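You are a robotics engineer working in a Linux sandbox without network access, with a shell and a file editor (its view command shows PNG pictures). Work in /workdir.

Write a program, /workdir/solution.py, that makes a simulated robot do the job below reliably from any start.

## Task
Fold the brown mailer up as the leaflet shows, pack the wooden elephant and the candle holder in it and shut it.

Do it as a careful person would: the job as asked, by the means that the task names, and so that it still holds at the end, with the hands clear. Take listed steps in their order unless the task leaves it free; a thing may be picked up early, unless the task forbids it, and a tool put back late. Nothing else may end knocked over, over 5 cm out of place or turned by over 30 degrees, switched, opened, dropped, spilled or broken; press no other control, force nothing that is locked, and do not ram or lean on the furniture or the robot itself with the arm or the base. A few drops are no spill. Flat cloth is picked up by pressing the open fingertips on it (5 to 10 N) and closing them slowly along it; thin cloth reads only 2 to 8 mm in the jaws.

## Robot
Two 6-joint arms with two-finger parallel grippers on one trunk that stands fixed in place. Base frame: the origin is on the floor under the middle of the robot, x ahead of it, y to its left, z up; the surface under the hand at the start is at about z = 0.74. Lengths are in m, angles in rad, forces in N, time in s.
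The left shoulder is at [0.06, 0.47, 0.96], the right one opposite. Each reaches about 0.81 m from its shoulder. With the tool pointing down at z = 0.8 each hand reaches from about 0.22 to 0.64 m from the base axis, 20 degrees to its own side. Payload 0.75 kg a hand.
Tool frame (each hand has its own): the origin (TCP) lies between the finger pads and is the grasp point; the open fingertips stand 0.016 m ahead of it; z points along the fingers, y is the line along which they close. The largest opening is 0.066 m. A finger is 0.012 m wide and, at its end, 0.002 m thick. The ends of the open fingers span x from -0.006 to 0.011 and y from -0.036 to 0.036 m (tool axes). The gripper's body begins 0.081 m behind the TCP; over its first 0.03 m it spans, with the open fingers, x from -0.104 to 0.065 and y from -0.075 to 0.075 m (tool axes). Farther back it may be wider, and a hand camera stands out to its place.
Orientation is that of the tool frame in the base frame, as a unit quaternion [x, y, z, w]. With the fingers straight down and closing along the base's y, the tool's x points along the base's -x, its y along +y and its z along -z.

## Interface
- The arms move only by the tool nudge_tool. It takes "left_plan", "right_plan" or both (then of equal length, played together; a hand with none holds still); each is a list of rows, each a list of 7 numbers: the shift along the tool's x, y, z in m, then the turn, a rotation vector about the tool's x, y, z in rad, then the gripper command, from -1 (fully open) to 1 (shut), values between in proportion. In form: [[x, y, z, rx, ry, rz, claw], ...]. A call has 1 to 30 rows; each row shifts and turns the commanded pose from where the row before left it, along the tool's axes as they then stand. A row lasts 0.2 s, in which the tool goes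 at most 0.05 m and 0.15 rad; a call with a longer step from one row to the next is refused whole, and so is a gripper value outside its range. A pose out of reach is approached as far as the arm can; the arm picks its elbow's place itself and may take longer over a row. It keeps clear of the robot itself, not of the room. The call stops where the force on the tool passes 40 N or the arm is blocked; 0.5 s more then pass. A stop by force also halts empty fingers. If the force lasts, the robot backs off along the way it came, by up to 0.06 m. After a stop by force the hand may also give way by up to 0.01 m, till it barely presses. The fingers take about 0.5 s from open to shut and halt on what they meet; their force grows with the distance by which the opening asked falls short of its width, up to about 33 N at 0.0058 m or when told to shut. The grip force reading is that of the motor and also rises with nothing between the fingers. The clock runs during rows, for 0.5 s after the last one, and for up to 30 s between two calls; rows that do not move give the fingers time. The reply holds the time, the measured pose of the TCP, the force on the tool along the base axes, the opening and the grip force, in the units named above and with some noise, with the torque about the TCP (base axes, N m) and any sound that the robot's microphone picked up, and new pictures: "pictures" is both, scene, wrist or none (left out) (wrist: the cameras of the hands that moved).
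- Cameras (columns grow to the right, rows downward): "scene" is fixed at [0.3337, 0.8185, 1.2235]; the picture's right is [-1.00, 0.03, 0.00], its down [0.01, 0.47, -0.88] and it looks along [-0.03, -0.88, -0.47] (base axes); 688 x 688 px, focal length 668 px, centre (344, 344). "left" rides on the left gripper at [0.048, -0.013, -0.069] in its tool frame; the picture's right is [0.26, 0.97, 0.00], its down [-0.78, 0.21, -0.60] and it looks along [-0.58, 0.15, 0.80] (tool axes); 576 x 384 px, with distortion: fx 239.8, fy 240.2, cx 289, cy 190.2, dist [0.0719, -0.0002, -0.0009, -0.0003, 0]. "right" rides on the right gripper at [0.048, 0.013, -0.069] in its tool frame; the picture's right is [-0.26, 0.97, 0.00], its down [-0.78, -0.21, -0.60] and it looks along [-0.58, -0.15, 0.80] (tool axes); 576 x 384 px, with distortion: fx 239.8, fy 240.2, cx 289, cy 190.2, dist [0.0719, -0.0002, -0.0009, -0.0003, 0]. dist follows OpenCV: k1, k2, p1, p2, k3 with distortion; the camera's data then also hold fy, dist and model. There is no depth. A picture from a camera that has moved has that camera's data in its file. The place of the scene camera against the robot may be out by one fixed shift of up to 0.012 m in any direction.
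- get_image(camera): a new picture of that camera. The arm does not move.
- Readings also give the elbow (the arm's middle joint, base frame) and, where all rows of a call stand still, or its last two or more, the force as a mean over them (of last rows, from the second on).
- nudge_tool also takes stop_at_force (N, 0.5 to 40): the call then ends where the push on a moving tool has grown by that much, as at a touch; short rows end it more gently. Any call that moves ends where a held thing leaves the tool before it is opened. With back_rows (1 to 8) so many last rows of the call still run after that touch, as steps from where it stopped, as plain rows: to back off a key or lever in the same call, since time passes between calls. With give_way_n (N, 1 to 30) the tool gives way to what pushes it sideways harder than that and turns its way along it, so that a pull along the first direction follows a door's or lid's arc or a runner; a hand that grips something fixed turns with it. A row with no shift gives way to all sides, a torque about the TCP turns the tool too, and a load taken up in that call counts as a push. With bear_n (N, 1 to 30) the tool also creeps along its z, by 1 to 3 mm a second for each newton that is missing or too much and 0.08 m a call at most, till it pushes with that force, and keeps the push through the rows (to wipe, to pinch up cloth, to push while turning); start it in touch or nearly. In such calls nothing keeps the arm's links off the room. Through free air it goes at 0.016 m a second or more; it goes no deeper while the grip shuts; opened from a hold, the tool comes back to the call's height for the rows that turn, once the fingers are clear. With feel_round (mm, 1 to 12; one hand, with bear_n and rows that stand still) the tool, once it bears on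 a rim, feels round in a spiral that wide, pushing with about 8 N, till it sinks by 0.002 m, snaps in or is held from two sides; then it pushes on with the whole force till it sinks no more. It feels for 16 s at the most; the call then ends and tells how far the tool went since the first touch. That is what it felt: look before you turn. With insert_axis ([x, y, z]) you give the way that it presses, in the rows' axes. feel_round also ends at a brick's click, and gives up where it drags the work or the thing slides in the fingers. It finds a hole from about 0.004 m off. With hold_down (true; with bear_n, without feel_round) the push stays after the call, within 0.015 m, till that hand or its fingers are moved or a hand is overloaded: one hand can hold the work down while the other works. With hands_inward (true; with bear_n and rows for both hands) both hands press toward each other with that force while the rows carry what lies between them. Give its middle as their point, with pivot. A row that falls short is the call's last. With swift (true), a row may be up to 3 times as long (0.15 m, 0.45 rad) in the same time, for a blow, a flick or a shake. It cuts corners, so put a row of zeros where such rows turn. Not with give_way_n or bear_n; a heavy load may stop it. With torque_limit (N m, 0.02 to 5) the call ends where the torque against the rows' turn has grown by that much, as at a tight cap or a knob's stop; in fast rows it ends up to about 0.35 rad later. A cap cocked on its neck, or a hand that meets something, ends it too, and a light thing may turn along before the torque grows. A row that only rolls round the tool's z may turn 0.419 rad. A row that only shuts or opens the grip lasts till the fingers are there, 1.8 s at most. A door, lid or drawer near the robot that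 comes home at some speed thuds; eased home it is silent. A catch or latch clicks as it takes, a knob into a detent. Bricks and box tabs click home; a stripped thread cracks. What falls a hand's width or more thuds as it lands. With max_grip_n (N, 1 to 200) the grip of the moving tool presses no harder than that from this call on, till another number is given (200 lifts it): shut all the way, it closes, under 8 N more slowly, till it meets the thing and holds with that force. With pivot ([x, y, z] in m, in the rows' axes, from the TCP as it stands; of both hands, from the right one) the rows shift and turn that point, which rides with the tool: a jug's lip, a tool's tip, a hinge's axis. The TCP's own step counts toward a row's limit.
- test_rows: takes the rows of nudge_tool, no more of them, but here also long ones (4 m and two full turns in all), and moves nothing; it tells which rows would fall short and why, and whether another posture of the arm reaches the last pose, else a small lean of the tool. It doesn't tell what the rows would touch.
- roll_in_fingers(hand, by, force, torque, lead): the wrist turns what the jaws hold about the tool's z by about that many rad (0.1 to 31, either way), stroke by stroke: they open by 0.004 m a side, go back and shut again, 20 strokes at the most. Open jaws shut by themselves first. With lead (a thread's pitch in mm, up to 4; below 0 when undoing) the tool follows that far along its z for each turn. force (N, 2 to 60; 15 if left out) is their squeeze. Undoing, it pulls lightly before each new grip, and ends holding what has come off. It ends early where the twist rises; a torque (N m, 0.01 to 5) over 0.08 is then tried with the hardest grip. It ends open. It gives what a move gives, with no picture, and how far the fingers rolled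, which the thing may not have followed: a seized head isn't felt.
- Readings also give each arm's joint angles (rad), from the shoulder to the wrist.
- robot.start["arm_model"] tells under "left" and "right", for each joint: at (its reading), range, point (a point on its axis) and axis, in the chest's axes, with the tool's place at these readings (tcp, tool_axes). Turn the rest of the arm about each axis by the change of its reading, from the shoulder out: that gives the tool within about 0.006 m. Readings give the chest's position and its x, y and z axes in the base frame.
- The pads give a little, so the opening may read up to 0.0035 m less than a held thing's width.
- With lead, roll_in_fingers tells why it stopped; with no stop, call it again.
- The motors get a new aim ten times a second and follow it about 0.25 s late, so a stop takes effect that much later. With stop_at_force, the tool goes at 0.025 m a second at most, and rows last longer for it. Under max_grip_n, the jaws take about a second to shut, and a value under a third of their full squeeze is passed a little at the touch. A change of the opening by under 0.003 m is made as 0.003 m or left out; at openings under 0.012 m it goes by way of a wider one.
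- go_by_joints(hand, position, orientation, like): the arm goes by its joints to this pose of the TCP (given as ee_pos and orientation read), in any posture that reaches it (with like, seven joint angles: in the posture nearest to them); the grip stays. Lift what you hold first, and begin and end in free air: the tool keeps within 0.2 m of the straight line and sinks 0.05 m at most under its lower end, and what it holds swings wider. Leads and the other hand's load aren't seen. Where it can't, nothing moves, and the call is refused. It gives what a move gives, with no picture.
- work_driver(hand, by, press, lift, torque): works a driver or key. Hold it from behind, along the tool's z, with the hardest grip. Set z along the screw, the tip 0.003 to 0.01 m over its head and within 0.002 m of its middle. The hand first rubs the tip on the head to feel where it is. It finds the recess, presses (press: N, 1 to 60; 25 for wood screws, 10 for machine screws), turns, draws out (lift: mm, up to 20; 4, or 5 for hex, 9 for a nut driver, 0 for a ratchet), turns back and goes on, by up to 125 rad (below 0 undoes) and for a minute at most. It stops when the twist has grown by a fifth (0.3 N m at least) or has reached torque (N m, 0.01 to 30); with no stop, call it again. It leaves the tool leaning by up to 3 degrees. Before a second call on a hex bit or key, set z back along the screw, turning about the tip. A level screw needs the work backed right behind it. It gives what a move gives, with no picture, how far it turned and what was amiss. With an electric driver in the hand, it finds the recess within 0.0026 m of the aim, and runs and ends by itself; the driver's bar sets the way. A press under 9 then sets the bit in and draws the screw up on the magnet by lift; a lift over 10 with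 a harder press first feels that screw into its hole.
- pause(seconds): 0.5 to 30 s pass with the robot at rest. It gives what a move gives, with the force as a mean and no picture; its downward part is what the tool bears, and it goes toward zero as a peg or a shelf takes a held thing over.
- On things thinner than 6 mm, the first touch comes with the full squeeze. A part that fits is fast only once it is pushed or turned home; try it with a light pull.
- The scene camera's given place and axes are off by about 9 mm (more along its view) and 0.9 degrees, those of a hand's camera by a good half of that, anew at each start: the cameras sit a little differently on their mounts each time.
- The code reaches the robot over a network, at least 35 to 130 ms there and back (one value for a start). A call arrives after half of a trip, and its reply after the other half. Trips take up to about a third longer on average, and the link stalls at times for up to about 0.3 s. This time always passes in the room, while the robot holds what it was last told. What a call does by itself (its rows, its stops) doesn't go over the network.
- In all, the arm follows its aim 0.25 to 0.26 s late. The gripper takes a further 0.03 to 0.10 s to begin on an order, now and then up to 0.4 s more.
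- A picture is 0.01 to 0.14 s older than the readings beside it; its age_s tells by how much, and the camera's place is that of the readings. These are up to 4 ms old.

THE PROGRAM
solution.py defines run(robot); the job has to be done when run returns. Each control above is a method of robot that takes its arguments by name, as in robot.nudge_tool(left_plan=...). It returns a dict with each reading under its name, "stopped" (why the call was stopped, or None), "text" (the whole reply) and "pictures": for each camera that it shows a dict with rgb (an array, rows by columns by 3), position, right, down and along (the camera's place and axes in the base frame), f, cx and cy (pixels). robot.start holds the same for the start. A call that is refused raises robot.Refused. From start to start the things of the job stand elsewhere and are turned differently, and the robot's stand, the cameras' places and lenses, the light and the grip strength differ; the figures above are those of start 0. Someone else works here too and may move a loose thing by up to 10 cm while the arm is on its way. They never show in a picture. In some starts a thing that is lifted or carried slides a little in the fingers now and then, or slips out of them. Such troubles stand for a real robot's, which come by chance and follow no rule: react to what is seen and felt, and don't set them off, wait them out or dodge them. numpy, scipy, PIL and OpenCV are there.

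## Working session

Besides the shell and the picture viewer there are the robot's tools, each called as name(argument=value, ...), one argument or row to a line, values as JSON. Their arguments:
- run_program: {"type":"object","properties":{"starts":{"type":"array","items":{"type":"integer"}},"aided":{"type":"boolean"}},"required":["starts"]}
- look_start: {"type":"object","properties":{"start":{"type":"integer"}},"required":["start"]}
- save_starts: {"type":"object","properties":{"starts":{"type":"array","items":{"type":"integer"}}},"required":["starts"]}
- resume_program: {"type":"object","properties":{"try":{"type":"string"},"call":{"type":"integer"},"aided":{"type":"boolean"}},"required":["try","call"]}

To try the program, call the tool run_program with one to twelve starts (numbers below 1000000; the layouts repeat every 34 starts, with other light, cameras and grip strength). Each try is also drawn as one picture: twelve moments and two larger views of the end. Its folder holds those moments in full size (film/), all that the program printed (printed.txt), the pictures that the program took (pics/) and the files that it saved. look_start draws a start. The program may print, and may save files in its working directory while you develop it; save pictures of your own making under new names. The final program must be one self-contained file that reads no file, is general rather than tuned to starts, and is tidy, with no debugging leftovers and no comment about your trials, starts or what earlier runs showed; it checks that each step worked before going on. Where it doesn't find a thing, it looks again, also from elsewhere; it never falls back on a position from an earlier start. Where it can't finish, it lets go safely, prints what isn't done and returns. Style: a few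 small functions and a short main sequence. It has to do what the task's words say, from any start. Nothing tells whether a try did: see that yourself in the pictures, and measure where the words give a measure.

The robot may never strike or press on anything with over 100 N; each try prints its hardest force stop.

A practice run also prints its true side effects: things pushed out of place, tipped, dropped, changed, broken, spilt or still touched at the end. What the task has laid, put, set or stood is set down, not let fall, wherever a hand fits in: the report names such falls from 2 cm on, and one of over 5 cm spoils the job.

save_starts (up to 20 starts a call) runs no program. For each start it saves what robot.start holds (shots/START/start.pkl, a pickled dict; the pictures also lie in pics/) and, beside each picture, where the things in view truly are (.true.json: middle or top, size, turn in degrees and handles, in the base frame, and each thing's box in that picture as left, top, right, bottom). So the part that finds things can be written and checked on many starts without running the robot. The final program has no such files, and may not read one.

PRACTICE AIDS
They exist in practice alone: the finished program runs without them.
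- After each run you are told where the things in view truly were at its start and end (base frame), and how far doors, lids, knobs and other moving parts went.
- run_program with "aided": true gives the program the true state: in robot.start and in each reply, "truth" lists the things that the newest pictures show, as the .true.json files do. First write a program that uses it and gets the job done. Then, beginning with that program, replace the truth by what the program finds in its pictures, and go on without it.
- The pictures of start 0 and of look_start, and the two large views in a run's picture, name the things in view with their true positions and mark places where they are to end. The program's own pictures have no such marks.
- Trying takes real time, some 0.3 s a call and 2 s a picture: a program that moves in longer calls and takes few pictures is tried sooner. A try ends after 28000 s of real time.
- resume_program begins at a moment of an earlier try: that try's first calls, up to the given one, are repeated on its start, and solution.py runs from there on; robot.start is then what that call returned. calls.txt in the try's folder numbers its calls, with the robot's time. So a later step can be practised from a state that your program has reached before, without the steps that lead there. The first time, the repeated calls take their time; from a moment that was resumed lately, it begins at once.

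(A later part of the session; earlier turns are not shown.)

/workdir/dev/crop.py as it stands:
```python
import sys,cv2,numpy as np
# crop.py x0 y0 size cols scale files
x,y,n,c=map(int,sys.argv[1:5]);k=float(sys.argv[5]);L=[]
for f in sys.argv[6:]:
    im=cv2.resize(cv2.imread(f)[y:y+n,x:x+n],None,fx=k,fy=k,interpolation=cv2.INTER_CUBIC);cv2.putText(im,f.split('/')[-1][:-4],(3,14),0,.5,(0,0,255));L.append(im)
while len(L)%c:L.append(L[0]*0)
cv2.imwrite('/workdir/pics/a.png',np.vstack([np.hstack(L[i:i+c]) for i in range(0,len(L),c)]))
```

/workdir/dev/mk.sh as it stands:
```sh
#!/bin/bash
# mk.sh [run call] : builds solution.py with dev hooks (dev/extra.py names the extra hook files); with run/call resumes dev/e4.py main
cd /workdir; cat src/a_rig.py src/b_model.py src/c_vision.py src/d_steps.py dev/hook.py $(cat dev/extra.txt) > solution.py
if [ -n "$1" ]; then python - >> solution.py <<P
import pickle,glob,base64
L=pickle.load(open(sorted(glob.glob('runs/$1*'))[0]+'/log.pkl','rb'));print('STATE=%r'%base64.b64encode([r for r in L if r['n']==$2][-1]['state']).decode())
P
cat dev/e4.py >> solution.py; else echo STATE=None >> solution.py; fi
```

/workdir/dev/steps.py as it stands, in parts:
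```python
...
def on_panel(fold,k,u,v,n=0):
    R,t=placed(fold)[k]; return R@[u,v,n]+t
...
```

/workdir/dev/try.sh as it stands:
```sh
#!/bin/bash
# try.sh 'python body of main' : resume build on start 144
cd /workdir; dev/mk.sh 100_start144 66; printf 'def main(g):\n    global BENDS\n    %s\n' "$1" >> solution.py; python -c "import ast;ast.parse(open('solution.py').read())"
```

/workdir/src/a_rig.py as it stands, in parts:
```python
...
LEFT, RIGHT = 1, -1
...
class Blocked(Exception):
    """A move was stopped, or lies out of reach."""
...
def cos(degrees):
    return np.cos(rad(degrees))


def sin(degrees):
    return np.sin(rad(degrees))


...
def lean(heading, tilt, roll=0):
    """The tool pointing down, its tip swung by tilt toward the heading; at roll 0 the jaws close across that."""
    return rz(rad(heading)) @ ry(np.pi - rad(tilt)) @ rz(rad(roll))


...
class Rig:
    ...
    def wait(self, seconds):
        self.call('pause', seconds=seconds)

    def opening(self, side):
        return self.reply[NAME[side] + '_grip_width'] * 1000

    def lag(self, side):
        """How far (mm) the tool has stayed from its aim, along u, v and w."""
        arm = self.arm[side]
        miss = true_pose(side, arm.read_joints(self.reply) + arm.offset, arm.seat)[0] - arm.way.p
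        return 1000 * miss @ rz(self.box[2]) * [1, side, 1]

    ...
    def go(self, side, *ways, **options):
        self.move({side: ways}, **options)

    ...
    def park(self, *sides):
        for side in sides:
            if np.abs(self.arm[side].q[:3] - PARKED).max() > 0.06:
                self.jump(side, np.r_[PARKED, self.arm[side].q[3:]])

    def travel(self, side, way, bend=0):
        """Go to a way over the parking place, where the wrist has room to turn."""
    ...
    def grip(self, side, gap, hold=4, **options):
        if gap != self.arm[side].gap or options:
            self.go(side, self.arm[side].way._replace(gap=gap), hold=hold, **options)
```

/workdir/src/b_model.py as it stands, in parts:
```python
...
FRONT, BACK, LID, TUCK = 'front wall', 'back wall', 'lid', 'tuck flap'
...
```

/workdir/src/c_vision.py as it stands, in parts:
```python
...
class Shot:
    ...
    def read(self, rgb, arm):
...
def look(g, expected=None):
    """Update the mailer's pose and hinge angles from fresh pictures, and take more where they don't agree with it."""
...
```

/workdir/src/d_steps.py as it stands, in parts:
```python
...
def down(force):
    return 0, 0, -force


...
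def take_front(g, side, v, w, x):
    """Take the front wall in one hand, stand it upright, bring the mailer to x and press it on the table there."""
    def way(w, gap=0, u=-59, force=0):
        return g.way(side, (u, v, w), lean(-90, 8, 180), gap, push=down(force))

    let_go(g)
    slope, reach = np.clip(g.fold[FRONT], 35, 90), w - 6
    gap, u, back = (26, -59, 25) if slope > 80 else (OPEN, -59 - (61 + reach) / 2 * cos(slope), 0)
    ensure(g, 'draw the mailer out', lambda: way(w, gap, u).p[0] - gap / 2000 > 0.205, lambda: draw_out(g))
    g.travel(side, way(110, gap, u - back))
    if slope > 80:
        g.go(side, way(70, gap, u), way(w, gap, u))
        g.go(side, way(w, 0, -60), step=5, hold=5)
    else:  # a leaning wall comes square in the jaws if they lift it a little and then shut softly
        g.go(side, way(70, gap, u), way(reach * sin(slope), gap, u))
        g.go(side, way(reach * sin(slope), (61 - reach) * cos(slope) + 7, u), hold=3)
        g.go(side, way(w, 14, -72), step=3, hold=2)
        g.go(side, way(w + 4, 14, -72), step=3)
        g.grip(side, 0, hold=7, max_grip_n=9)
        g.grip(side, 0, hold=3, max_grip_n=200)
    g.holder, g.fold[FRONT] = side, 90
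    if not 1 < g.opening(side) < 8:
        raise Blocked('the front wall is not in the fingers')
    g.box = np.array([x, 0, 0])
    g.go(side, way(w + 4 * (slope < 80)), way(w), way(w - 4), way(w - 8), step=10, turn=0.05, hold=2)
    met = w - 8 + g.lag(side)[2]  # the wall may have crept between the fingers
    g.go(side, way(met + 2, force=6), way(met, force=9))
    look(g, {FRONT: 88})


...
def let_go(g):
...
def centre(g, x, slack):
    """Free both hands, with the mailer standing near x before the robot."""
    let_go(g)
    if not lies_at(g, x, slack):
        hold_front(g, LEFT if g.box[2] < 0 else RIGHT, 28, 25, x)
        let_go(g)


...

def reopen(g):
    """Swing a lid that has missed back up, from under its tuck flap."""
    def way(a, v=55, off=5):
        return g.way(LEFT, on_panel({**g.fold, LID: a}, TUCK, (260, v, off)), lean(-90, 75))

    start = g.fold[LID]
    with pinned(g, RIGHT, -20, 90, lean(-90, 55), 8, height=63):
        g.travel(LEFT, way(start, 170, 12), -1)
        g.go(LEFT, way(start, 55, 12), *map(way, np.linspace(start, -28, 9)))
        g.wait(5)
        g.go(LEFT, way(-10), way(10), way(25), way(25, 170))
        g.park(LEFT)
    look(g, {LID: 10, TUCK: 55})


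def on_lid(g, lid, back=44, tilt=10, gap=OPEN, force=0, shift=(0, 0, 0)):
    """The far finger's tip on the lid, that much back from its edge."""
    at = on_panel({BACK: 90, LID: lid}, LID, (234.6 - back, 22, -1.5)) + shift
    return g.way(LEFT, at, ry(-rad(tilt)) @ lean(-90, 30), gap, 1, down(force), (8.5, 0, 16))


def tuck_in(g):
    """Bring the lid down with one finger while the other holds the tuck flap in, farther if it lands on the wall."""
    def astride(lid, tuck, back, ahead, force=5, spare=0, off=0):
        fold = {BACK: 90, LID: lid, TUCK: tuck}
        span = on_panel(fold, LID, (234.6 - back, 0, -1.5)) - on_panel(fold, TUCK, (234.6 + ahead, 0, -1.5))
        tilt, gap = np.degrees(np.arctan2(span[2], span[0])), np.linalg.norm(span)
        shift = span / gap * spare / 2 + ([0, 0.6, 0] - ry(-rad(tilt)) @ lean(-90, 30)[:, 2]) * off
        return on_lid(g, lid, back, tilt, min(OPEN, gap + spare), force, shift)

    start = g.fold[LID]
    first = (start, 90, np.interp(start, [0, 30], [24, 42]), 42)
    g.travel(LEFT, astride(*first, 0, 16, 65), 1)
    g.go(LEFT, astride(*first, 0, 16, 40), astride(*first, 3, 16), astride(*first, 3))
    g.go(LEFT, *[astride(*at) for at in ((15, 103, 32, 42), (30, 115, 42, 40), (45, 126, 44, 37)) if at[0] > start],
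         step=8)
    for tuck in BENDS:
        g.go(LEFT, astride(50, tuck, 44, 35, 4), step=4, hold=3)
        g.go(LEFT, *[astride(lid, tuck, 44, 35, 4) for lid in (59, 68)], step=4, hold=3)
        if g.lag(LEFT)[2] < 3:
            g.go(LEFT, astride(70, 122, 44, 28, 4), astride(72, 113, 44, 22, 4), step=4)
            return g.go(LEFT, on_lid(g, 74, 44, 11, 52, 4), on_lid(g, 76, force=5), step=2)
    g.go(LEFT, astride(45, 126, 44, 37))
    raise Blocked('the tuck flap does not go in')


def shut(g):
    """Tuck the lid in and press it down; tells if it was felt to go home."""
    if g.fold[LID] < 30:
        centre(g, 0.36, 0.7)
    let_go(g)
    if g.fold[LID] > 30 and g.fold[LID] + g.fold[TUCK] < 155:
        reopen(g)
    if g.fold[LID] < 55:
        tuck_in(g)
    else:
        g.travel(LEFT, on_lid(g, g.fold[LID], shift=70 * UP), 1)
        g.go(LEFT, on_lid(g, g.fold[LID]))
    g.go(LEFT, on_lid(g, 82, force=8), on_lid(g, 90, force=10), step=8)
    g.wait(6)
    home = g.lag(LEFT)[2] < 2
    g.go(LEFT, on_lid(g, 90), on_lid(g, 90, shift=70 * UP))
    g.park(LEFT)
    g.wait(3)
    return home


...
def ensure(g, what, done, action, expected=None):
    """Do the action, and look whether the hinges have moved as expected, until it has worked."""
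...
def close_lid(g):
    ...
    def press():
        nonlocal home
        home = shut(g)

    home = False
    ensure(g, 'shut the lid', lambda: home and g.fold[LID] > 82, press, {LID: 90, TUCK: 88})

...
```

```bash
cd /workdir; cat $(ls -d runs/* | tail -1)/out.txt | cut -c1-200
```

```text
   tuck_in [ 0  2 -3] w50 lid=4 tk=88 [366 -13  -2] a=27/-2 b=39/-1 tip=[ -6. 175.]
#5 tuck_in:1377 |l e[-2  1  2] F[-1  1  0] w39 stopped in row 12 (left hand): the held thing left the tool; the commanded pose is now the measured one || lid=47 tk=114
   tuck_in [-2  0  3] w38 lid=47 tk=114 [368 -15  -1] a=36/-2 b=31/-1 tip=[-46.  87.]
#7 tuck_in:1380 |l e[-3  0  0] F[ 2 -1  2] w34 stopped in row 4 (left hand): the held thing left the tool; the commanded pose is now the measured one || lid=54 tk=119
   tuck_in [-3  1 -1] w34 lid=55 tk=118 [371 -14  -1] a=36/-1 b=27/-0 tip=[-44.  71.]
   tuck_in [-1  2 -6] w34 lid=75 tk=108 [376 -12  -1] a=32/-1 b=22/-0 tip=[-51.  34.]
   tuck_in [ 0  4 -7] w41 lid=78 tk=99 [376 -12  -1] a=32/-1 b=14/-8 tip=[-58.  28.]
   tuck_in [-1  3 -8] w66 lid=82 tk=97 [370 -11   0] a=38/-2 b=14/-27 tip=[-58.  20.]
   shut [ 0  2 -4] w66 lid=92 tk=88 [369 -11   0] a=38/-1 b=9/-27 tip=[-58.   2.]
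   shut [-2  1 -3] w66 lid=92 tk=88 [368 -11   0] a=40/-71 b=-62/-28 tip=[-57.   2.]
home True
   end [-1  2 -4] w66 lid=92 [369 -11   0] a=141/-330 b=-309/-74 tip=[-83.  13.]
real time 76 sim [1375.0]
```

```bash
cd /workdir; dev/try.sh 'BENDS=134,142,150;begin(g,dx=-8,dz=4);say("home",shut(g));g.wait(20);state(g,"end")'
```

```text
(no output)
```

resume_program(
  try="099_start144",
  call=753,
  aided=true,
)

```text
start 144: the program ran to its end; ended at 1364 s after 17 calls; force stops 0; side effects: none; picture: runs/113_start144/film.png
truly, at the start (base frame, m): brown mailer middle [0.256, 0.086, 0.741], turned -67.0 degrees; wooden elephant middle [0.306, 0.4, 0.748], turned 175.0 degrees; brown mailer inside top [0.26, 0.087, 0.743], turned -67.0 degrees; candle holder middle [0.328, -0.244, 0.75], turned -83.0 degrees; brown mailer right wall top middle [0.318, -0.059, 0.741], turned to 0.0 degrees (shut 90.0, open 0.0); brown mailer right outer wall middle [0.305, -0.028, 0.741], turned to -0.0 degrees (shut 90.0, open 0.0); brown mailer right inner wall middle [0.331, -0.09, 0.741], turned to 0.0 degrees (shut 90.0, open 0.0); brown mailer left lid wing middle [0.379, 0.252, 0.741], turned to 0.0 degrees (shut 90.0, open 0.0); brown mailer right back ear middle [0.383, 0.013, 0.741], turned to 0.0 degrees (shut 90.0, open 0.0); brown mailer left back ear middle [0.292, 0.227, 0.741], turned to 0.0 degrees (shut 90.0, open 0.0); brown mailer right front ear middle [0.22, -0.056, 0.741], turned to -0.0 degrees (shut 90.0, open 0.0); brown mailer right lid wing middle [0.461, 0.059, 0.741], turned to 0.0 degrees (shut 90.0, open 0.0); brown mailer back wall middle [0.339, 0.121, 0.741], turned to -0.0 degrees (shut 90.0, open 0.0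); brown mailer left inner wall middle [0.181, 0.262, 0.741], turned to 0.0 degrees (shut 90.0, open 0.0); brown mailer left wall top middle [0.194, 0.231, 0.741], turned to 0.0 degrees (shut 90.0, open 0.0); brown mailer lid middle [0.419, 0.155, 0.741], turned to -0.0 degrees (shut 90.0, open 0.0)
truly, at the end (base frame, m): brown mailer middle [0.364, -0.008, 0.741], turned -89.0 degrees; wooden elephant middle [0.361, 0.033, 0.751], turned 5.0 degrees; brown mailer inside top [0.368, -0.008, 0.743], turned -89.0 degrees; candle holder middle [0.362, -0.041, 0.753], turned 79.0 degrees; brown mailer right wall top middle [0.365, -0.098, 0.803], turned to 88.2 degrees (shut 90.0, open 0.0); brown mailer right outer wall middle [0.365, -0.101, 0.772], turned to 89.5 degrees (shut 90.0, open 0.0); brown mailer right inner wall middle [0.365, -0.094, 0.773], turned to 91.1 degrees (shut 90.0, open 0.0); brown mailer right lid wing middle [0.365, -0.088, 0.778], turned to 94.4 degrees (shut 90.0, open 0.0); brown mailer left wall top middle [0.362, 0.082, 0.803], turned to 87.3 degrees (shut 90.0, open 0.0); brown mailer left lid wing middle [0.363, 0.072, 0.778], turned to 94.5 degrees (shut 90.0, open 0.0); brown mailer left outer wall middle [0.362, 0.086, 0.772], turned to 89.6 degrees (shut 90.0, open 0.0); brown mailer left inner wall middle [0.362, 0.078, 0.773], turned to 92.1 degrees (shut 90.0, open 0.0); brown mailer lid middle [0.364, -0.008, 0.8], turned to 91.4 degrees (shut 90.0, open 0.0); brown mailer front wall middle [0.304, -0.009, 0.772], turned to 89.3 degrees (shut 90.0, open 0.0); brown mailer tuck flap middle [0.307, -0.009, 0.771], turned to 88.1 degrees (shut 90.0, open 0.0); brown mailer back wall middle [0.422, -0.007, 0.772], turned to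 90.9 degrees (shut 90.0, open 0.0)
truly, parts that move: brown mailer right wall top turns from 90 (shut) to 0 (open) degrees: 0 at the start, 0 to 88.3 on the way, 88.2 at the end; brown mailer right outer wall turns from 90 (shut) to 0 (open) degrees: -0 at the start, -0 to 89.5 on the way, 89.5 at the end; brown mailer right inner wall turns from 90 (shut) to 0 (open) degrees: 0 at the start, 0 to 91.1 on the way, 91.1 at the end; brown mailer left lid wing turns from 90 (shut) to 0 (open) degrees: 0 at the start, 0 to 94.7 on the way, 94.5 at the end; brown mailer right back ear turns from 90 (shut) to 0 (open) degrees: 0 at the start, 0 to 0 on the way, 0 at the end; brown mailer left back ear turns from 90 (shut) to 0 (open) degrees: 0 at the start, 0 to 89.5 on the way, 89.5 at the end; brown mailer right front ear turns from 90 (shut) to 0 (open) degrees: -0 at the start, -0 to -0 on the way, -0 at the end; brown mailer right lid wing turns from 90 (shut) to 0 (open) degrees: 0 at the start, 0 to 94.6 on the way, 94.4 at the end
```

```bash
cd /workdir; grep -v 'left the tool' $(ls -d runs/* | tail -1)/out.txt | cut -c1-200
```

```text
   tuck_in [ 0  3 -3] w50 lid=5 tk=81 [363  -8  -1] a=27/-2 b=39/3 tip=[ -9. 181.]
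   tuck_in [-3  1  1] w39 lid=47 tk=103 [364  -9  -1] a=34/1 b=33/1 tip=[-56.  90.]
   tuck_in [-3  1  0] w33 lid=54 tk=108 [368  -9  -1] a=32/1 b=28/1 tip=[-54.  76.]
   tuck_in [ 0  0 -5] w35 lid=73 tk=102 [376  -9   0] a=26/2 b=27/-4 tip=[-57.  38.]
   tuck_in [ 0  2 -7] w43 lid=76 tk=100 [374  -8   0] a=28/2 b=19/-15 tip=[-58.  32.]
   tuck_in [-1  1 -8] w66 lid=80 tk=98 [368  -8   1] a=33/2 b=19/-33 tip=[-58.  25.]
   shut [-1  2 -8] w66 lid=91 tk=88 [367  -7   1] a=32/3 b=12/-33 tip=[-58.   2.]
   shut [-1  2 -2] w65 lid=91 tk=88 [366  -7   1] a=35/-72 b=-62/-33 tip=[-58.   2.]
home True
   end [-1  2 -4] w65 lid=91 [367  -7   1] a=149/-325 b=-308/-65 tip=[-83.  13.]
real time 69 sim [1363.8]
```

```bash
cd /workdir; dev/try.sh 'BENDS=152,;begin(g,dx=3,dz=-4);say("home",shut(g));g.wait(30);state(g,"end")'
```

```text
(no output)
```

resume_program(
  try="099_start144",
  call=753,
  aided=true,
)

```text
start 144: the program ran to its end; ended at 1375 s after 17 calls; force stops 0; side effects: none; picture: runs/114_start144/film.png
truly, at the start (base frame, m): brown mailer middle [0.256, 0.086, 0.741], turned -67.0 degrees; wooden elephant middle [0.306, 0.4, 0.748], turned 175.0 degrees; brown mailer inside top [0.26, 0.087, 0.743], turned -67.0 degrees; candle holder middle [0.328, -0.244, 0.75], turned -83.0 degrees; brown mailer right wall top middle [0.318, -0.059, 0.741], turned to 0.0 degrees (shut 90.0, open 0.0); brown mailer right outer wall middle [0.305, -0.028, 0.741], turned to -0.0 degrees (shut 90.0, open 0.0); brown mailer right inner wall middle [0.331, -0.09, 0.741], turned to 0.0 degrees (shut 90.0, open 0.0); brown mailer left lid wing middle [0.379, 0.252, 0.741], turned to 0.0 degrees (shut 90.0, open 0.0); brown mailer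 right back ear middle [0.383, 0.013, 0.741], turned to 0.0 degrees (shut 90.0, open 0.0); brown mailer left back ear middle [0.292, 0.227, 0.741], turned to 0.0 degrees (shut 90.0, open 0.0); brown mailer right front ear middle [0.22, -0.056, 0.741], turned to -0.0 degrees (shut 90.0, open 0.0); brown mailer right lid wing middle [0.461, 0.059, 0.741], turned to 0.0 degrees (shut 90.0, open 0.0); brown mailer back wall middle [0.339, 0.121, 0.741], turned to -0.0 degrees (shut 90.0, open 0.0); brown mailer left inner wall middle [0.181, 0.262, 0.741], turned to 0.0 degrees (shut 90.0, open 0.0); brown mailer left wall top middle [0.194, 0.231, 0.741], turned to 0.0 degrees (shut 90.0, open 0.0); brown mailer lid middle [0.419, 0.155, 0.741], turned to -0.0 degrees (shut 90.0, open 0.0)
truly, at the end (base frame, m): brown mailer middle [0.362, -0.015, 0.741], turned -89.0 degrees; wooden elephant middle [0.361, 0.026, 0.751], turned 6.0 degrees; brown mailer inside top [0.366, -0.015, 0.743], turned -89.0 degrees; candle holder middle [0.364, -0.047, 0.753], turned 80.0 degrees; brown mailer right wall top middle [0.364, -0.105, 0.803], turned to 88.3 degrees (shut 90.0, open 0.0); brown mailer right lid wing middle [0.361, -0.095, 0.789], turned to 94.4 degrees (shut 90.0, open 0.0); brown mailer right outer wall middle [0.364, -0.108, 0.772], turned to 89.5 degrees (shut 90.0, open 0.0); brown mailer right inner wall middle [0.364, -0.101, 0.773], turned to 91.1 degrees (shut 90.0, open 0.0); brown mailer left wall top middle [0.361, 0.075, 0.803], turned to 87.3 degrees (shut 90.0, open 0.0); brown mailer lid middle [0.364, -0.015, 0.811], turned to 80.9 degrees (shut 90.0, open 0.0); brown mailer left lid wing middle [0.358, 0.065, 0.789], turned to 94.5 degrees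 (shut 90.0, open 0.0); brown mailer tuck flap middle [0.307, -0.016, 0.792], turned to 97.3 degrees (shut 90.0, open 0.0); brown mailer left outer wall middle [0.361, 0.079, 0.772], turned to 89.6 degrees (shut 90.0, open 0.0); brown mailer front wall middle [0.303, -0.016, 0.772], turned to 89.4 degrees (shut 90.0, open 0.0); brown mailer back wall middle [0.421, -0.014, 0.772], turned to 90.8 degrees (shut 90.0, open 0.0); mailer leaflet middle [0.686, 0.039, 0.873], turned -100.0 degrees
truly, parts that move: brown mailer right wall top turns from 90 (shut) to 0 (open) degrees: 0 at the start, 0 to 88.3 on the way, 88.3 at the end; brown mailer right outer wall turns from 90 (shut) to 0 (open) degrees: -0 at the start, -0 to 89.5 on the way, 89.5 at the end; brown mailer right inner wall turns from 90 (shut) to 0 (open) degrees: 0 at the start, 0 to 91.1 on the way, 91.1 at the end; brown mailer left lid wing turns from 90 (shut) to 0 (open) degrees: 0 at the start, 0 to 94.7 on the way, 94.5 at the end; brown mailer right back ear turns from 90 (shut) to 0 (open) degrees: 0 at the start, 0 to 0 on the way, 0 at the end; brown mailer left back ear turns from 90 (shut) to 0 (open) degrees: 0 at the start, 0 to 89.5 on the way, 89.5 at the end; brown mailer right front ear turns from 90 (shut) to 0 (open) degrees: -0 at the start, -0 to -0 on the way, -0 at the end; brown mailer right lid wing turns from 90 (shut) to 0 (open) degrees: 0 at the start, 0 to 94.6 on the way, 94.4 at the end
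```

```bash
cd /workdir; grep -v 'left the tool' $(ls -d runs/* | tail -1)/out.txt | cut -c1-200
```

```text
   tuck_in [-1  2 -2] w50 lid=5 tk=93 [368 -13  -2] a=27/-5 b=36/-5 tip=[ -7. 170.]
   tuck_in [-2  2  2] w40 lid=47 tk=120 [367 -15  -2] a=40/-4 b=30/-1 tip=[-40.  85.]
   tuck_in [-1 -1  9] w23 lid=46 tk=147 [366 -16  -1] a=36/-4 b=28/0 tip=[-14.  86.]
   tuck_in [-2 -4  0] w26 lid=72 tk=145 [372 -19   0] a=38/-5 b=25/0 tip=[-19.  51.]
   tuck_in [ 0  1 -6] w44 lid=79 tk=99 [371 -14   0] a=42/-5 b=12/-1 tip=[-57.  26.]
   tuck_in [-1  1 -7] w66 lid=84 tk=95 [366 -13   1] a=46/-6 b=9/-19 tip=[-58.  17.]
   shut [1 0 0] w66 lid=91 tk=88 [366 -14   1] a=46/-5 b=5/-19 tip=[-57.   2.]
   shut [ 0  1 -4] w66 lid=81 tk=97 [365 -14   1] a=36/-56 b=-39/-22 tip=[-58.  24.]
home True
   end [-1  2 -3] w66 lid=81 tk=97 [365 -13   1] a=88/-337 b=-294/80 tip=[-57.  26.]
real time 80 sim [1374.6]
```

```bash
cd /workdir; ls runs/*/all.txt | wc -l; for f in runs/0*/all.txt runs/10[0-6]*/all.txt; do x=$(grep 'shut:' $f | grep -o 'lid=[0-9]* tk=[0-9]*' | head -4 | tr '\n' ';'); [ -n "$x" ] && echo "${f:5:14} $x"; done | tail -40; ls runs | head -5; ls runs/089*/ | head
```

```text
93
071_start3/all lid=4 tk=86;lid=55 tk=120;lid=77 tk=100;lid=82 tk=97;
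071_start8/all lid=4 tk=87;lid=54 tk=120;lid=78 tk=100;lid=83 tk=96;
071_start9/all lid=54 tk=122;lid=78 tk=100;lid=92 tk=88;
074_start13/al lid=4 tk=87;lid=53 tk=124;lid=78 tk=100;lid=92 tk=88;
074_start14/al lid=5 tk=86;lid=58 tk=115;lid=74 tk=102;lid=79 tk=99;
074_start15/al lid=4 tk=86;lid=53 tk=126;lid=74 tk=111;lid=81 tk=98;
074_start17/al lid=5 tk=92;lid=53 tk=128;lid=74 tk=112;lid=80 tk=99;
074_start18/al lid=4 tk=89;lid=57 tk=117;lid=78 tk=99;lid=92 tk=88;
074_start25/al lid=4 tk=82;lid=55 tk=120;lid=73 tk=102;lid=91 tk=88;
077_start16/al lid=53 tk=120;lid=76 tk=100;lid=92 tk=88;
077_start20/al lid=4 tk=84;lid=53 tk=120;lid=72 tk=102;lid=91 tk=88;
077_start21/al lid=3 tk=80;lid=56 tk=118;lid=75 tk=101;lid=91 tk=88;
077_start22/al lid=4 tk=87;lid=54 tk=124;lid=75 tk=101;lid=81 tk=98;
077_start23/al lid=55 tk=138;lid=75 tk=104;lid=80 tk=98;lid=91 tk=88;
077_start24/al lid=53 tk=122;lid=77 tk=100;lid=82 tk=97;lid=91 tk=88;
077_start26/al lid=56 tk=119;lid=78 tk=100;lid=83 tk=96;lid=91 tk=88;
079_start19/al lid=4 tk=86;lid=54 tk=120;lid=76 tk=100;lid=91 tk=88;
079_start21/al lid=5 tk=87;lid=55 tk=120;lid=75 tk=101;lid=80 tk=98;
079_start24/al lid=5 tk=87;lid=55 tk=119;lid=77 tk=100;lid=82 tk=97;
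079_start27/al lid=5 tk=87;lid=56 tk=119;lid=75 tk=101;lid=81 tk=98;
079_start28/al lid=5 tk=86;lid=58 tk=113;lid=78 tk=99;lid=83 tk=96;
079_start29/al lid=4 tk=85;lid=53 tk=123;lid=73 tk=102;lid=91 tk=88;
079_start30/al lid=5 tk=87;lid=54 tk=122;lid=76 tk=100;lid=92 tk=88;
079_start32/al lid=5 tk=89;lid=56 tk=112;lid=73 tk=102;lid=80 tk=98;
079_start33/al lid=5 tk=87;lid=55 tk=118;lid=76 tk=101;lid=80 tk=98;
084_start31/al lid=4 tk=87;lid=54 tk=121;lid=73 tk=102;lid=79 tk=99;
084_start35/al lid=5 tk=88;lid=57 tk=119;lid=78 tk=100;lid=83 tk=96;
084_start37/al lid=5 tk=88;lid=54 tk=118;lid=75 tk=102;lid=79 tk=99;
084_start40/al lid=5 tk=87;lid=56 tk=120;lid=74 tk=102;lid=79 tk=99;
084_start42/al lid=5 tk=89;lid=53 tk=122;lid=74 tk=102;lid=79 tk=99;
084_start45/al lid=6 tk=86;lid=54 tk=121;lid=73 tk=102;lid=91 tk=88;
084_start48/al lid=5 tk=85;lid=57 tk=116;lid=74 tk=102;lid=78 tk=99;
084_start54/al lid=4 tk=85;lid=55 tk=119;lid=77 tk=100;lid=82 tk=97;
084_start57/al lid=4 tk=87;lid=55 tk=118;lid=77 tk=100;lid=81 tk=97;
084_start66/al lid=5 tk=89;lid=56 tk=121;lid=76 tk=101;lid=81 tk=98;
087_start57/al lid=4 tk=86;lid=55 tk=119;lid=77 tk=100;lid=91 tk=88;
088_start57/al lid=12 tk=81;lid=56 tk=117;lid=74 tk=101;lid=80 tk=98;
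091_start118/a lid=5 tk=87;lid=54 tk=119;lid=75 tk=101;lid=91 tk=88;
091_start121/a lid=5 tk=87;lid=55 tk=121;lid=74 tk=101;lid=91 tk=88;
096_start106/a lid=4 tk=88;lid=53 tk=124;lid=76 tk=100;lid=82 tk=97;
002_start1
004_start5
005_start22
005_start39
005_start5
runs/089_start102/:
calls.txt
film.png
printed.txt
solution.py

runs/089_start106/:
calls.txt
film.png
printed.txt
```

```bash
cd /workdir; grep 'shut:\|look q' runs/077_start23/all.txt | tail -14 | cut -c1-170; python - <<'E'
s=open('src/d_steps.py').read()
s=s.replace("for tuck in BENDS:","for tuck in BENDS:")
E
dev/try.sh 'BENDS=122,138,146;begin(g,dx=-8,dz=4);say("home",shut(g));g.wait(20);state(g,"end")'
```

```text
#758 look q89 376 -2 0   F=90
#759 shut:1271  || 
#760 shut:1271  || 
#761 shut:1272 |l e[1 0 2] F[ 18 -11   1] w50  || tk=85
#762 shut:1273 |l e[-1  1  1] F[0 1 1] w31 stopped in row 15 (left hand): the held thing left the tool; the commanded pose is now the measured one || B=91 lid=55 tk=138
#763 shut:1273 |l e[-1  1  1] F[ 5 -5  0] w37 |r e[-1 -2 -2] F[ 1  1 -2] w66  || tk=127
#764 shut:1274 |l e[-2  1 -5] F[-5  5  5] w45  || lid=75 tk=104
#765 shut:1275 |l e[ 0  3 -7] F[ 3 -3  4] w66  || lid=80 tk=98
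#766 shut:1279 |l e[-1  2 -3] F[ 0  3 16] w66  || lid=91 tk=88
#767 shut:1280  || 
#768 shut:1281 |l e[-1  1 -3] F[ 0  0 -5] w66  || 
#769 shut:1282  || 
#770 shut:1283  || 
#785 look q88 372 -6 1   lid=85/91 tk=79/88
```

resume_program(
  try="099_start144",
  call=753,
  aided=true,
)

```text
start 144: the program ran to its end; ended at 1369 s after 18 calls; force stops 0; side effects: none; picture: runs/115_start144/film.png
truly, at the start (base frame, m): brown mailer middle [0.256, 0.086, 0.741], turned -67.0 degrees; wooden elephant middle [0.306, 0.4, 0.748], turned 175.0 degrees; brown mailer inside top [0.26, 0.087, 0.743], turned -67.0 degrees; candle holder middle [0.328, -0.244, 0.75], turned -83.0 degrees; brown mailer right wall top middle [0.318, -0.059, 0.741], turned to 0.0 degrees (shut 90.0, open 0.0); brown mailer right outer wall middle [0.305, -0.028, 0.741], turned to -0.0 degrees (shut 90.0, open 0.0); brown mailer right inner wall middle [0.331, -0.09, 0.741], turned to 0.0 degrees (shut 90.0, open 0.0); brown mailer left lid wing middle [0.379, 0.252, 0.741], turned to 0.0 degrees (shut 90.0, open 0.0); brown mailer right back ear middle [0.383, 0.013, 0.741], turned to 0.0 degrees (shut 90.0, open 0.0); brown mailer left back ear middle [0.292, 0.227, 0.741], turned to 0.0 degrees (shut 90.0, open 0.0); brown mailer right front ear middle [0.22, -0.056, 0.741], turned to -0.0 degrees (shut 90.0, open 0.0); brown mailer right lid wing middle [0.461, 0.059, 0.741], turned to 0.0 degrees (shut 90.0, open 0.0); brown mailer back wall middle [0.339, 0.121, 0.741], turned to -0.0 degrees (shut 90.0, open 0.0); brown mailer left inner wall middle [0.181, 0.262, 0.741], turned to 0.0 degrees (shut 90.0, open 0.0); brown mailer left wall top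 middle [0.194, 0.231, 0.741], turned to 0.0 degrees (shut 90.0, open 0.0); brown mailer lid middle [0.419, 0.155, 0.741], turned to -0.0 degrees (shut 90.0, open 0.0)
truly, at the end (base frame, m): brown mailer middle [0.369, -0.008, 0.741], turned -90.0 degrees; wooden elephant middle [0.367, 0.036, 0.751], turned 4.0 degrees; brown mailer inside top [0.373, -0.008, 0.743], turned -90.0 degrees; candle holder middle [0.368, -0.038, 0.753], turned 78.0 degrees; brown mailer right lid wing middle [0.365, -0.088, 0.817], turned to 94.4 degrees (shut 90.0, open 0.0); brown mailer right wall top middle [0.368, -0.098, 0.803], turned to 88.3 degrees (shut 90.0, open 0.0); brown mailer right outer wall middle [0.368, -0.101, 0.772], turned to 89.6 degrees (shut 90.0, open 0.0); brown mailer left lid wing middle [0.366, 0.073, 0.817], turned to 94.5 degrees (shut 90.0, open 0.0); brown mailer right inner wall middle [0.368, -0.094, 0.773], turned to 91.1 degrees (shut 90.0, open 0.0); brown mailer tuck flap middle [0.306, -0.007, 0.861], turned to 49.6 degrees (shut 90.0, open 0.0); brown mailer left wall top middle [0.369, 0.083, 0.803], turned to 87.3 degrees (shut 90.0, open 0.0); brown mailer lid middle [0.379, -0.008, 0.835], turned to 53.9 degrees (shut 90.0, open 0.0); brown mailer left outer wall middle [0.369, 0.086, 0.772], turned to 89.6 degrees (shut 90.0, open 0.0); brown mailer front wall middle [0.31, -0.007, 0.772], turned to 91.0 degrees (shut 90.0, open 0.0); brown mailer back wall middle [0.427, -0.008, 0.772], turned to 91.2 degrees (shut 90.0, open 0.0); mailer leaflet middle [0.686, 0.039, 0.873], turned -100.0 degrees
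truly, parts that move: brown mailer right wall top turns from 90 (shut) to 0 (open) degrees: 0 at the start, 0 to 88.3 on the way, 88.3 at the end; brown mailer right outer wall turns from 90 (shut) to 0 (open) degrees: -0 at the start, -0 to 89.6 on the way, 89.6 at the end; brown mailer right inner wall turns from 90 (shut) to 0 (open) degrees: 0 at the start, 0 to 91.1 on the way, 91.1 at the end; brown mailer left lid wing turns from 90 (shut) to 0 (open) degrees: 0 at the start, 0 to 94.7 on the way, 94.5 at the end; brown mailer right back ear turns from 90 (shut) to 0 (open) degrees: 0 at the start, 0 to 0 on the way, 0 at the end; brown mailer left back ear turns from 90 (shut) to 0 (open) degrees: 0 at the start, 0 to 89.5 on the way, 89.5 at the end; brown mailer right front ear turns from 90 (shut) to 0 (open) degrees: -0 at the start, -0 to -0 on the way, -0 at the end; brown mailer right lid wing turns from 90 (shut) to 0 (open) degrees: 0 at the start, 0 to 94.6 on the way, 94.4 at the end
```

```bash
cd /workdir; grep -v 'left the tool' $(ls -d runs/* | tail -1)/out.txt | cut -c1-200
```

```text
   tuck_in [ 0  3 -3] w50 lid=6 tk=80 [363  -9  -1] a=26/-2 b=38/3 tip=[-10. 181.]
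   tuck_in [-3  2 -1] w39 lid=49 tk=104 [365  -9  -1] a=34/1 b=32/1 tip=[-56.  85.]
   tuck_in [-1  2  0] w40 lid=52 tk=100 [366  -9  -1] a=34/2 b=31/1 tip=[-61.  81.]
   tuck_in [ 3 -2  9] w40 lid=62 tk=99 [368 -11  -1] a=31/2 b=36/1 tip=[-63.  63.]
   tuck_in [-3  1  0] w31 lid=59 tk=76 [382  -9  -2] a=19/2 b=24/2 tip=[-81.  81.]
   tuck_in [-1  2 -6] w31 lid=75 tk=68 [385  -8  -3] a=15/2 b=25/1 tip=[-87.  45.]
   tuck_in [-1  2 -5] w43 lid=77 tk=63 [383  -8  -2] a=17/2 b=29/-10 tip=[-91.  45.]
   tuck_in [-1  3 -5] w66 lid=79 tk=62 [377  -6  -1] a=22/2 b=40/-24 tip=[-90.  38.]
   shut [-1  3 -1] w66 lid=87 tk=45 [375  -6  -1] a=22/3 b=42/-18 tip=[-98.  30.]
   shut [-1  1 -1] w66 lid=54 tk=50 [371  -6   0] a=2/-8 b=59/-9 tip=[-90. 115.]
home True
   end [-1  2 -5] w66 lid=54 tk=50 [372  -6   0] a=-64/-272 b=-111/-211 tip=[-87. 120.]
real time 80 sim [1369.2]
```

```bash
cd /workdir; python - <<'E'
s=open('src/d_steps.py').read()
old=s[s.index("    for tuck in BENDS:"):s.index("def shut(g):")]
new='''    g.go(LEFT, astride(50, bend, 44, 35, 4), step=4, hold=3)
    g.go(LEFT, *[astride(lid, bend, 44, 35, 4) for lid in (59, 68)], step=4, hold=3)
    if g.lag(LEFT)[2] > 3:
        g.go(LEFT, astride(55, bend, 44, 35, 0), astride(40, 115, 40, 40, 0, 16), astride(10, 90, 24, 42, 0, 16, 65))
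        raise Blocked('the tuck flap has landed on the front wall')
    g.go(LEFT, astride(70, 122, 44, 28, 4), astride(72, 113, 44, 22, 4), step=4)
    g.go(LEFT, on_lid(g, 74, 44, 11, 52, 4), on_lid(g, 76, force=5), step=2)


'''
s=s.replace(old,new)
s=s.replace('''def tuck_in(g):
    """Bring the lid down with one finger while the other holds the tuck flap in, farther if it lands on the wall."""''','''def tuck_in(g, bend):
    """Bring the lid down with one finger while the other holds the tuck flap bent in, past the front wall."""''')
s=s.replace("def shut(g):","def shut(g, bend):").replace("        tuck_in(g)\n","        tuck_in(g, bend)\n")
s=s.replace("home = shut(g)\n\n    home = False\n","home = shut(g, next(bends))\n\n    home, bends = False, iter((131, 136, 140, 143, 146))\n")
open('src/d_steps.py','w').write(s)
E
dev/try.sh 'resumed(g);look(g,{LID:90,TUCK:88});say(foldline(g.fold));watch(("shut","reopen","tuck_in","pinned"),True);say("home",shut(g,136));look(g,{LID:90,TUCK:88})'
```

```text
(no output)
```

resume_program(
  try="099_start144",
  call=765,
  aided=true,
)

```text
start 144: the program ran to its end; ended at 1426 s after 60 calls; force stops 0; side effects: none; picture: runs/116_start144/film.png
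truly, at the start (base frame, m): brown mailer middle [0.256, 0.086, 0.741], turned -67.0 degrees; wooden elephant middle [0.306, 0.4, 0.748], turned 175.0 degrees; brown mailer inside top [0.26, 0.087, 0.743], turned -67.0 degrees; candle holder middle [0.328, -0.244, 0.75], turned -83.0 degrees; brown mailer right wall top middle [0.318, -0.059, 0.741], turned to 0.0 degrees (shut 90.0, open 0.0); brown mailer right outer wall middle [0.305, -0.028, 0.741], turned to -0.0 degrees (shut 90.0, open 0.0); brown mailer right inner wall middle [0.331, -0.09, 0.741], turned to 0.0 degrees (shut 90.0, open 0.0); brown mailer left lid wing middle [0.379, 0.252, 0.741], turned to 0.0 degrees (shut 90.0, open 0.0); brown mailer right back ear middle [0.383, 0.013, 0.741], turned to 0.0 degrees (shut 90.0, open 0.0); brown mailer left back ear middle [0.292, 0.227, 0.741], turned to 0.0 degrees (shut 90.0, open 0.0); brown mailer right front ear middle [0.22, -0.056, 0.741], turned to -0.0 degrees (shut 90.0, open 0.0); brown mailer right lid wing middle [0.461, 0.059, 0.741], turned to 0.0 degrees (shut 90.0, open 0.0); brown mailer back wall middle [0.339, 0.121, 0.741], turned to -0.0 degrees (shut 90.0, open 0.0); brown mailer left inner wall middle [0.181, 0.262, 0.741], turned to 0.0 degrees (shut 90.0, open 0.0); brown mailer left wall top middle [0.194, 0.231, 0.741], turned to 0.0 degrees (shut 90.0, open 0.0); brown mailer lid middle [0.419, 0.155, 0.741], turned to -0.0 degrees (shut 90.0, open 0.0)
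truly, at the end (base frame, m): brown mailer middle [0.385, 0.177, 0.741], turned -106.0 degrees; wooden elephant middle [0.379, 0.174, 0.751], turned -13.0 degrees; candle holder middle [0.364, 0.122, 0.753], turned 65.0 degrees; brown mailer left lid wing middle [0.407, 0.254, 0.826], turned to 94.4 degrees (shut 90.0, open 0.0); brown mailer tuck flap middle [0.336, 0.191, 0.871], turned to 64.9 degrees (shut 90.0, open 0.0); brown mailer lid middle [0.4, 0.172, 0.842], turned to 45.9 degrees (shut 90.0, open 0.0); brown mailer left wall top middle [0.409, 0.264, 0.803], turned to 87.3 degrees (shut 90.0, open 0.0); brown mailer left outer wall middle [0.41, 0.267, 0.772], turned to 89.6 degrees (shut 90.0, open 0.0); brown mailer back wall middle [0.441, 0.161, 0.772], turned to 91.0 degrees (shut 90.0, open 0.0); brown mailer right lid wing middle [0.363, 0.099, 0.826], turned to 94.0 degrees (shut 90.0, open 0.0); brown mailer front wall middle [0.328, 0.193, 0.772], turned to 90.6 degrees (shut 90.0, open 0.0); brown mailer right wall top middle [0.36, 0.09, 0.803], turned to 88.1 degrees (shut 90.0, open 0.0); brown mailer right inner wall middle [0.361, 0.094, 0.773], turned to 91.3 degrees (shut 90.0, open 0.0); brown mailer right outer wall middle [0.359, 0.087, 0.772], turned to 89.6 degrees (shut 90.0, open 0.0); mailer leaflet middle [0.686, 0.039, 0.873], turned -100.0 degrees
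truly, parts that move: brown mailer right wall top turns from 90 (shut) to 0 (open) degrees: 0 at the start, 0 to 88.3 on the way, 88.1 at the end; brown mailer right outer wall turns from 90 (shut) to 0 (open) degrees: -0 at the start, -0 to 90.4 on the way, 89.6 at the end; brown mailer right inner wall turns from 90 (shut) to 0 (open) degrees: 0 at the start, 0 to 91.3 on the way, 91.3 at the end; brown mailer left lid wing turns from 90 (shut) to 0 (open) degrees: 0 at the start, 0 to 94.5 on the way, 94.4 at the end; brown mailer right back ear turns from 90 (shut) to 0 (open) degrees: 0 at the start, 0 to 0 on the way, 0 at the end; brown mailer left back ear turns from 90 (shut) to 0 (open) degrees: 0 at the start, 0 to 0 on the way, 0 at the end; brown mailer right front ear turns from 90 (shut) to 0 (open) degrees: -0 at the start, -0 to 90.1 on the way, 89.5 at the end; brown mailer right lid wing turns from 90 (shut) to 0 (open) degrees: 0 at the start, 0 to 94.4 on the way, 94 at the end
```

```bash
cd /workdir; d=$(ls -d runs/* | tail -1); grep -v 'left the tool' $d/out.txt | cut -c1-200; python dev/crop.py 170 130 320 5 1 $d/pics/*_scene.png
```

```text
#17 look q84 366 -10 1   lid=55 tk=53
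F=90 B=90 lid=55 tk=53 lfe=90 lbe=90 lw=90 lo=90 lt=88 li=92 rfe=90 rbe=90 rw=90 ro=90 rt=88 ri=92
   pinned [1 0 5] w65 lid=53 tk=54 [367 -10   1] a=-72/-258 b=-103/-200 tip=[-88. 113.]
   pinned [1 0 5] w65 lid=53 tk=54 [367 -10   1] a=-72/-258 b=-103/-200 tip=[-88. 113.]
   reopen [-2  1 -2] w0 lid=24 tk=55 [427   2 -34] a=-12/8 b=13/-5 tip=[-39. 182.]
   reopen [-2 -1  0] w0 lid=27 tk=55 [356  98   0] a=-4/16 b=15/6 tip=[-46. 175.]
   pinned [-1 -1 -1] w0 lid=37 tk=52 [357 201 -12] a=-335/-163 b=74/-365 tip=[-64. 158.]
#48 look q94 358 201 -12   lid=37 tk=51
   tuck_in [-1  1 -2] w61 lid=50 tk=62 [365 186 -11] a=38/-8 b=29/-1 tip=[-80. 118.]
   tuck_in [-3  1 -3] w40 lid=61 tk=68 [380 182 -14] a=22/-3 b=23/-1 tip=[-85.  84.]
   tuck_in [-2  2 -3] w33 lid=65 tk=68 [384 181 -15] a=17/-2 b=20/-1 tip=[-86.  75.]
#57 tuck_in:1380 |l e[3 0 4] F[ 1 -1  3] w33 left hand out of reach, approached as far as the arm can: row 7 (row 7: joint 6 at its end (1 is at  || lid=73
   tuck_in [3 0 4] w33 lid=73 tk=68 [386 180 -16] a=13/-2 b=23/-1 tip=[-88.  52.]
   tuck_in [10 -8  3] w64 lid=46 tk=65 [387 178 -16] a=5/-91 b=-39/-80 tip=[-78. 122.]
Blocked('the tuck flap has landed on the front wall') ['run:1586', 'main:1653', 'shut:1396', 'tuck_in:1383']
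real time 152 sim [1426.0]
```

View /workdir/pics/a.png

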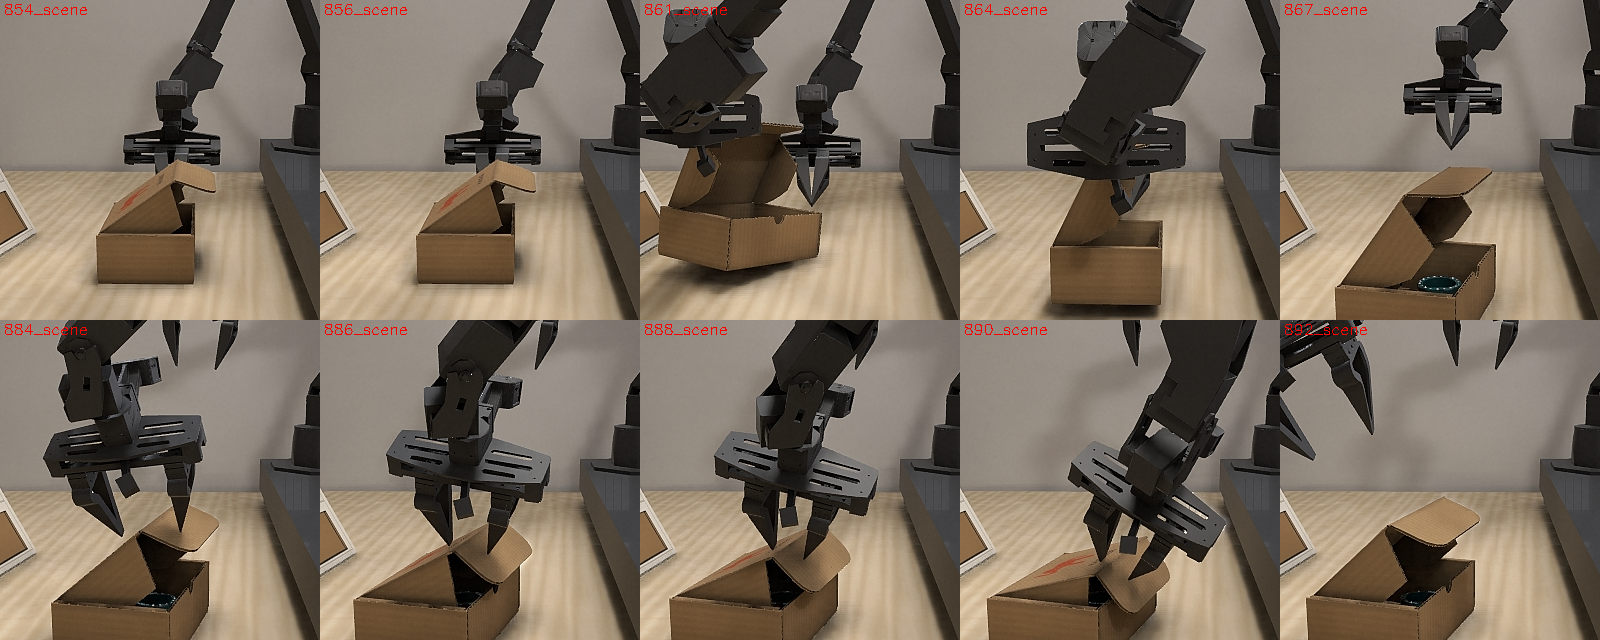

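```bash
cd /workdir; python - <<'E'
s=open('src/d_steps.py').read()
old=s[s.index("def reopen(g):"):s.index("def on_lid(")]
new='''def reopen(g):
    """Take the front wall from the side, and swing a lid that has missed far back, from under its tuck flap."""
    def wall(off, gap=18, force=0):
        return g.way(RIGHT, (-59, 25 + off * sin(52), 48 + off * cos(52)), lean(-90, 52), gap, push=down(force))

    def way(a, v=50, off=5):
        return g.way(LEFT, on_panel({**g.fold, LID: a}, TUCK, (260, v, off)), lean(-90, 75))

    start = g.fold[LID]
    g.travel(RIGHT, wall(120))
    g.go(RIGHT, wall(30), wall(0), step=12)
    g.grip(RIGHT, 0)
    if not 1 < g.opening(RIGHT) < 8:
        raise Blocked('the front wall is not in the fingers')
    g.go(RIGHT, wall(0, 0, 8))
    g.travel(LEFT, way(start, 170, 12), -1)
    g.go(LEFT, way(start, 50, 12), *map(way, np.linspace(start, -38, 10)))
    g.wait(5)
    g.go(LEFT, way(-10), way(10), way(25), way(25, 170))
    g.park(LEFT)
    g.go(RIGHT, wall(0, 0), wall(0), hold=3)
    g.go(RIGHT, wall(120))
    g.park(RIGHT)
    look(g, {LID: 0, TUCK: 55})


'''
s=s.replace(old,new)
old=s[s.index("    if g.fold[LID] < 30:\n        centre(g, 0.36, 0.7)"):s.index("        tuck_in(g, bend)\n")]
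new='''    let_go(g)
    if g.fold[LID] + g.fold[TUCK] < 155:
        ensure(g, 'open the lid again', lambda: g.fold[LID] < 15, lambda: reopen(g), {LID: 0, TUCK: 55})
        centre(g, 0.36, 0.7)
'''
s=s.replace(old,new).replace("    g.park(RIGHT)\n    look(g, {LID: 0, TUCK: 55})\n","    g.park(RIGHT)\n")
open('src/d_steps.py','w').write(s)
E
sed -n '/^def shut/,/^    return home/p' src/d_steps.py
dev/try.sh 'resumed(g);look(g,{LID:90,TUCK:88});say(foldline(g.fold));watch(("shut","reopen","tuck_in"),True);say("home",shut(g,136));look(g,{LID:90,TUCK:88})'
```

```text
def shut(g, bend):
    """Tuck the lid in and press it down; tells if it was felt to go home."""
    let_go(g)
    if g.fold[LID] + g.fold[TUCK] < 155:
        ensure(g, 'open the lid again', lambda: g.fold[LID] < 15, lambda: reopen(g), {LID: 0, TUCK: 55})
        centre(g, 0.36, 0.7)
        tuck_in(g, bend)
    else:
        g.travel(LEFT, on_lid(g, g.fold[LID], shift=70 * UP), 1)
        g.go(LEFT, on_lid(g, g.fold[LID]))
    g.go(LEFT, on_lid(g, 82, force=8), on_lid(g, 90, force=10), step=8)
    g.wait(6)
    home = g.lag(LEFT)[2] < 2
    g.go(LEFT, on_lid(g, 90), on_lid(g, 90, shift=70 * UP))
    g.park(LEFT)
    g.wait(3)
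    return home
```

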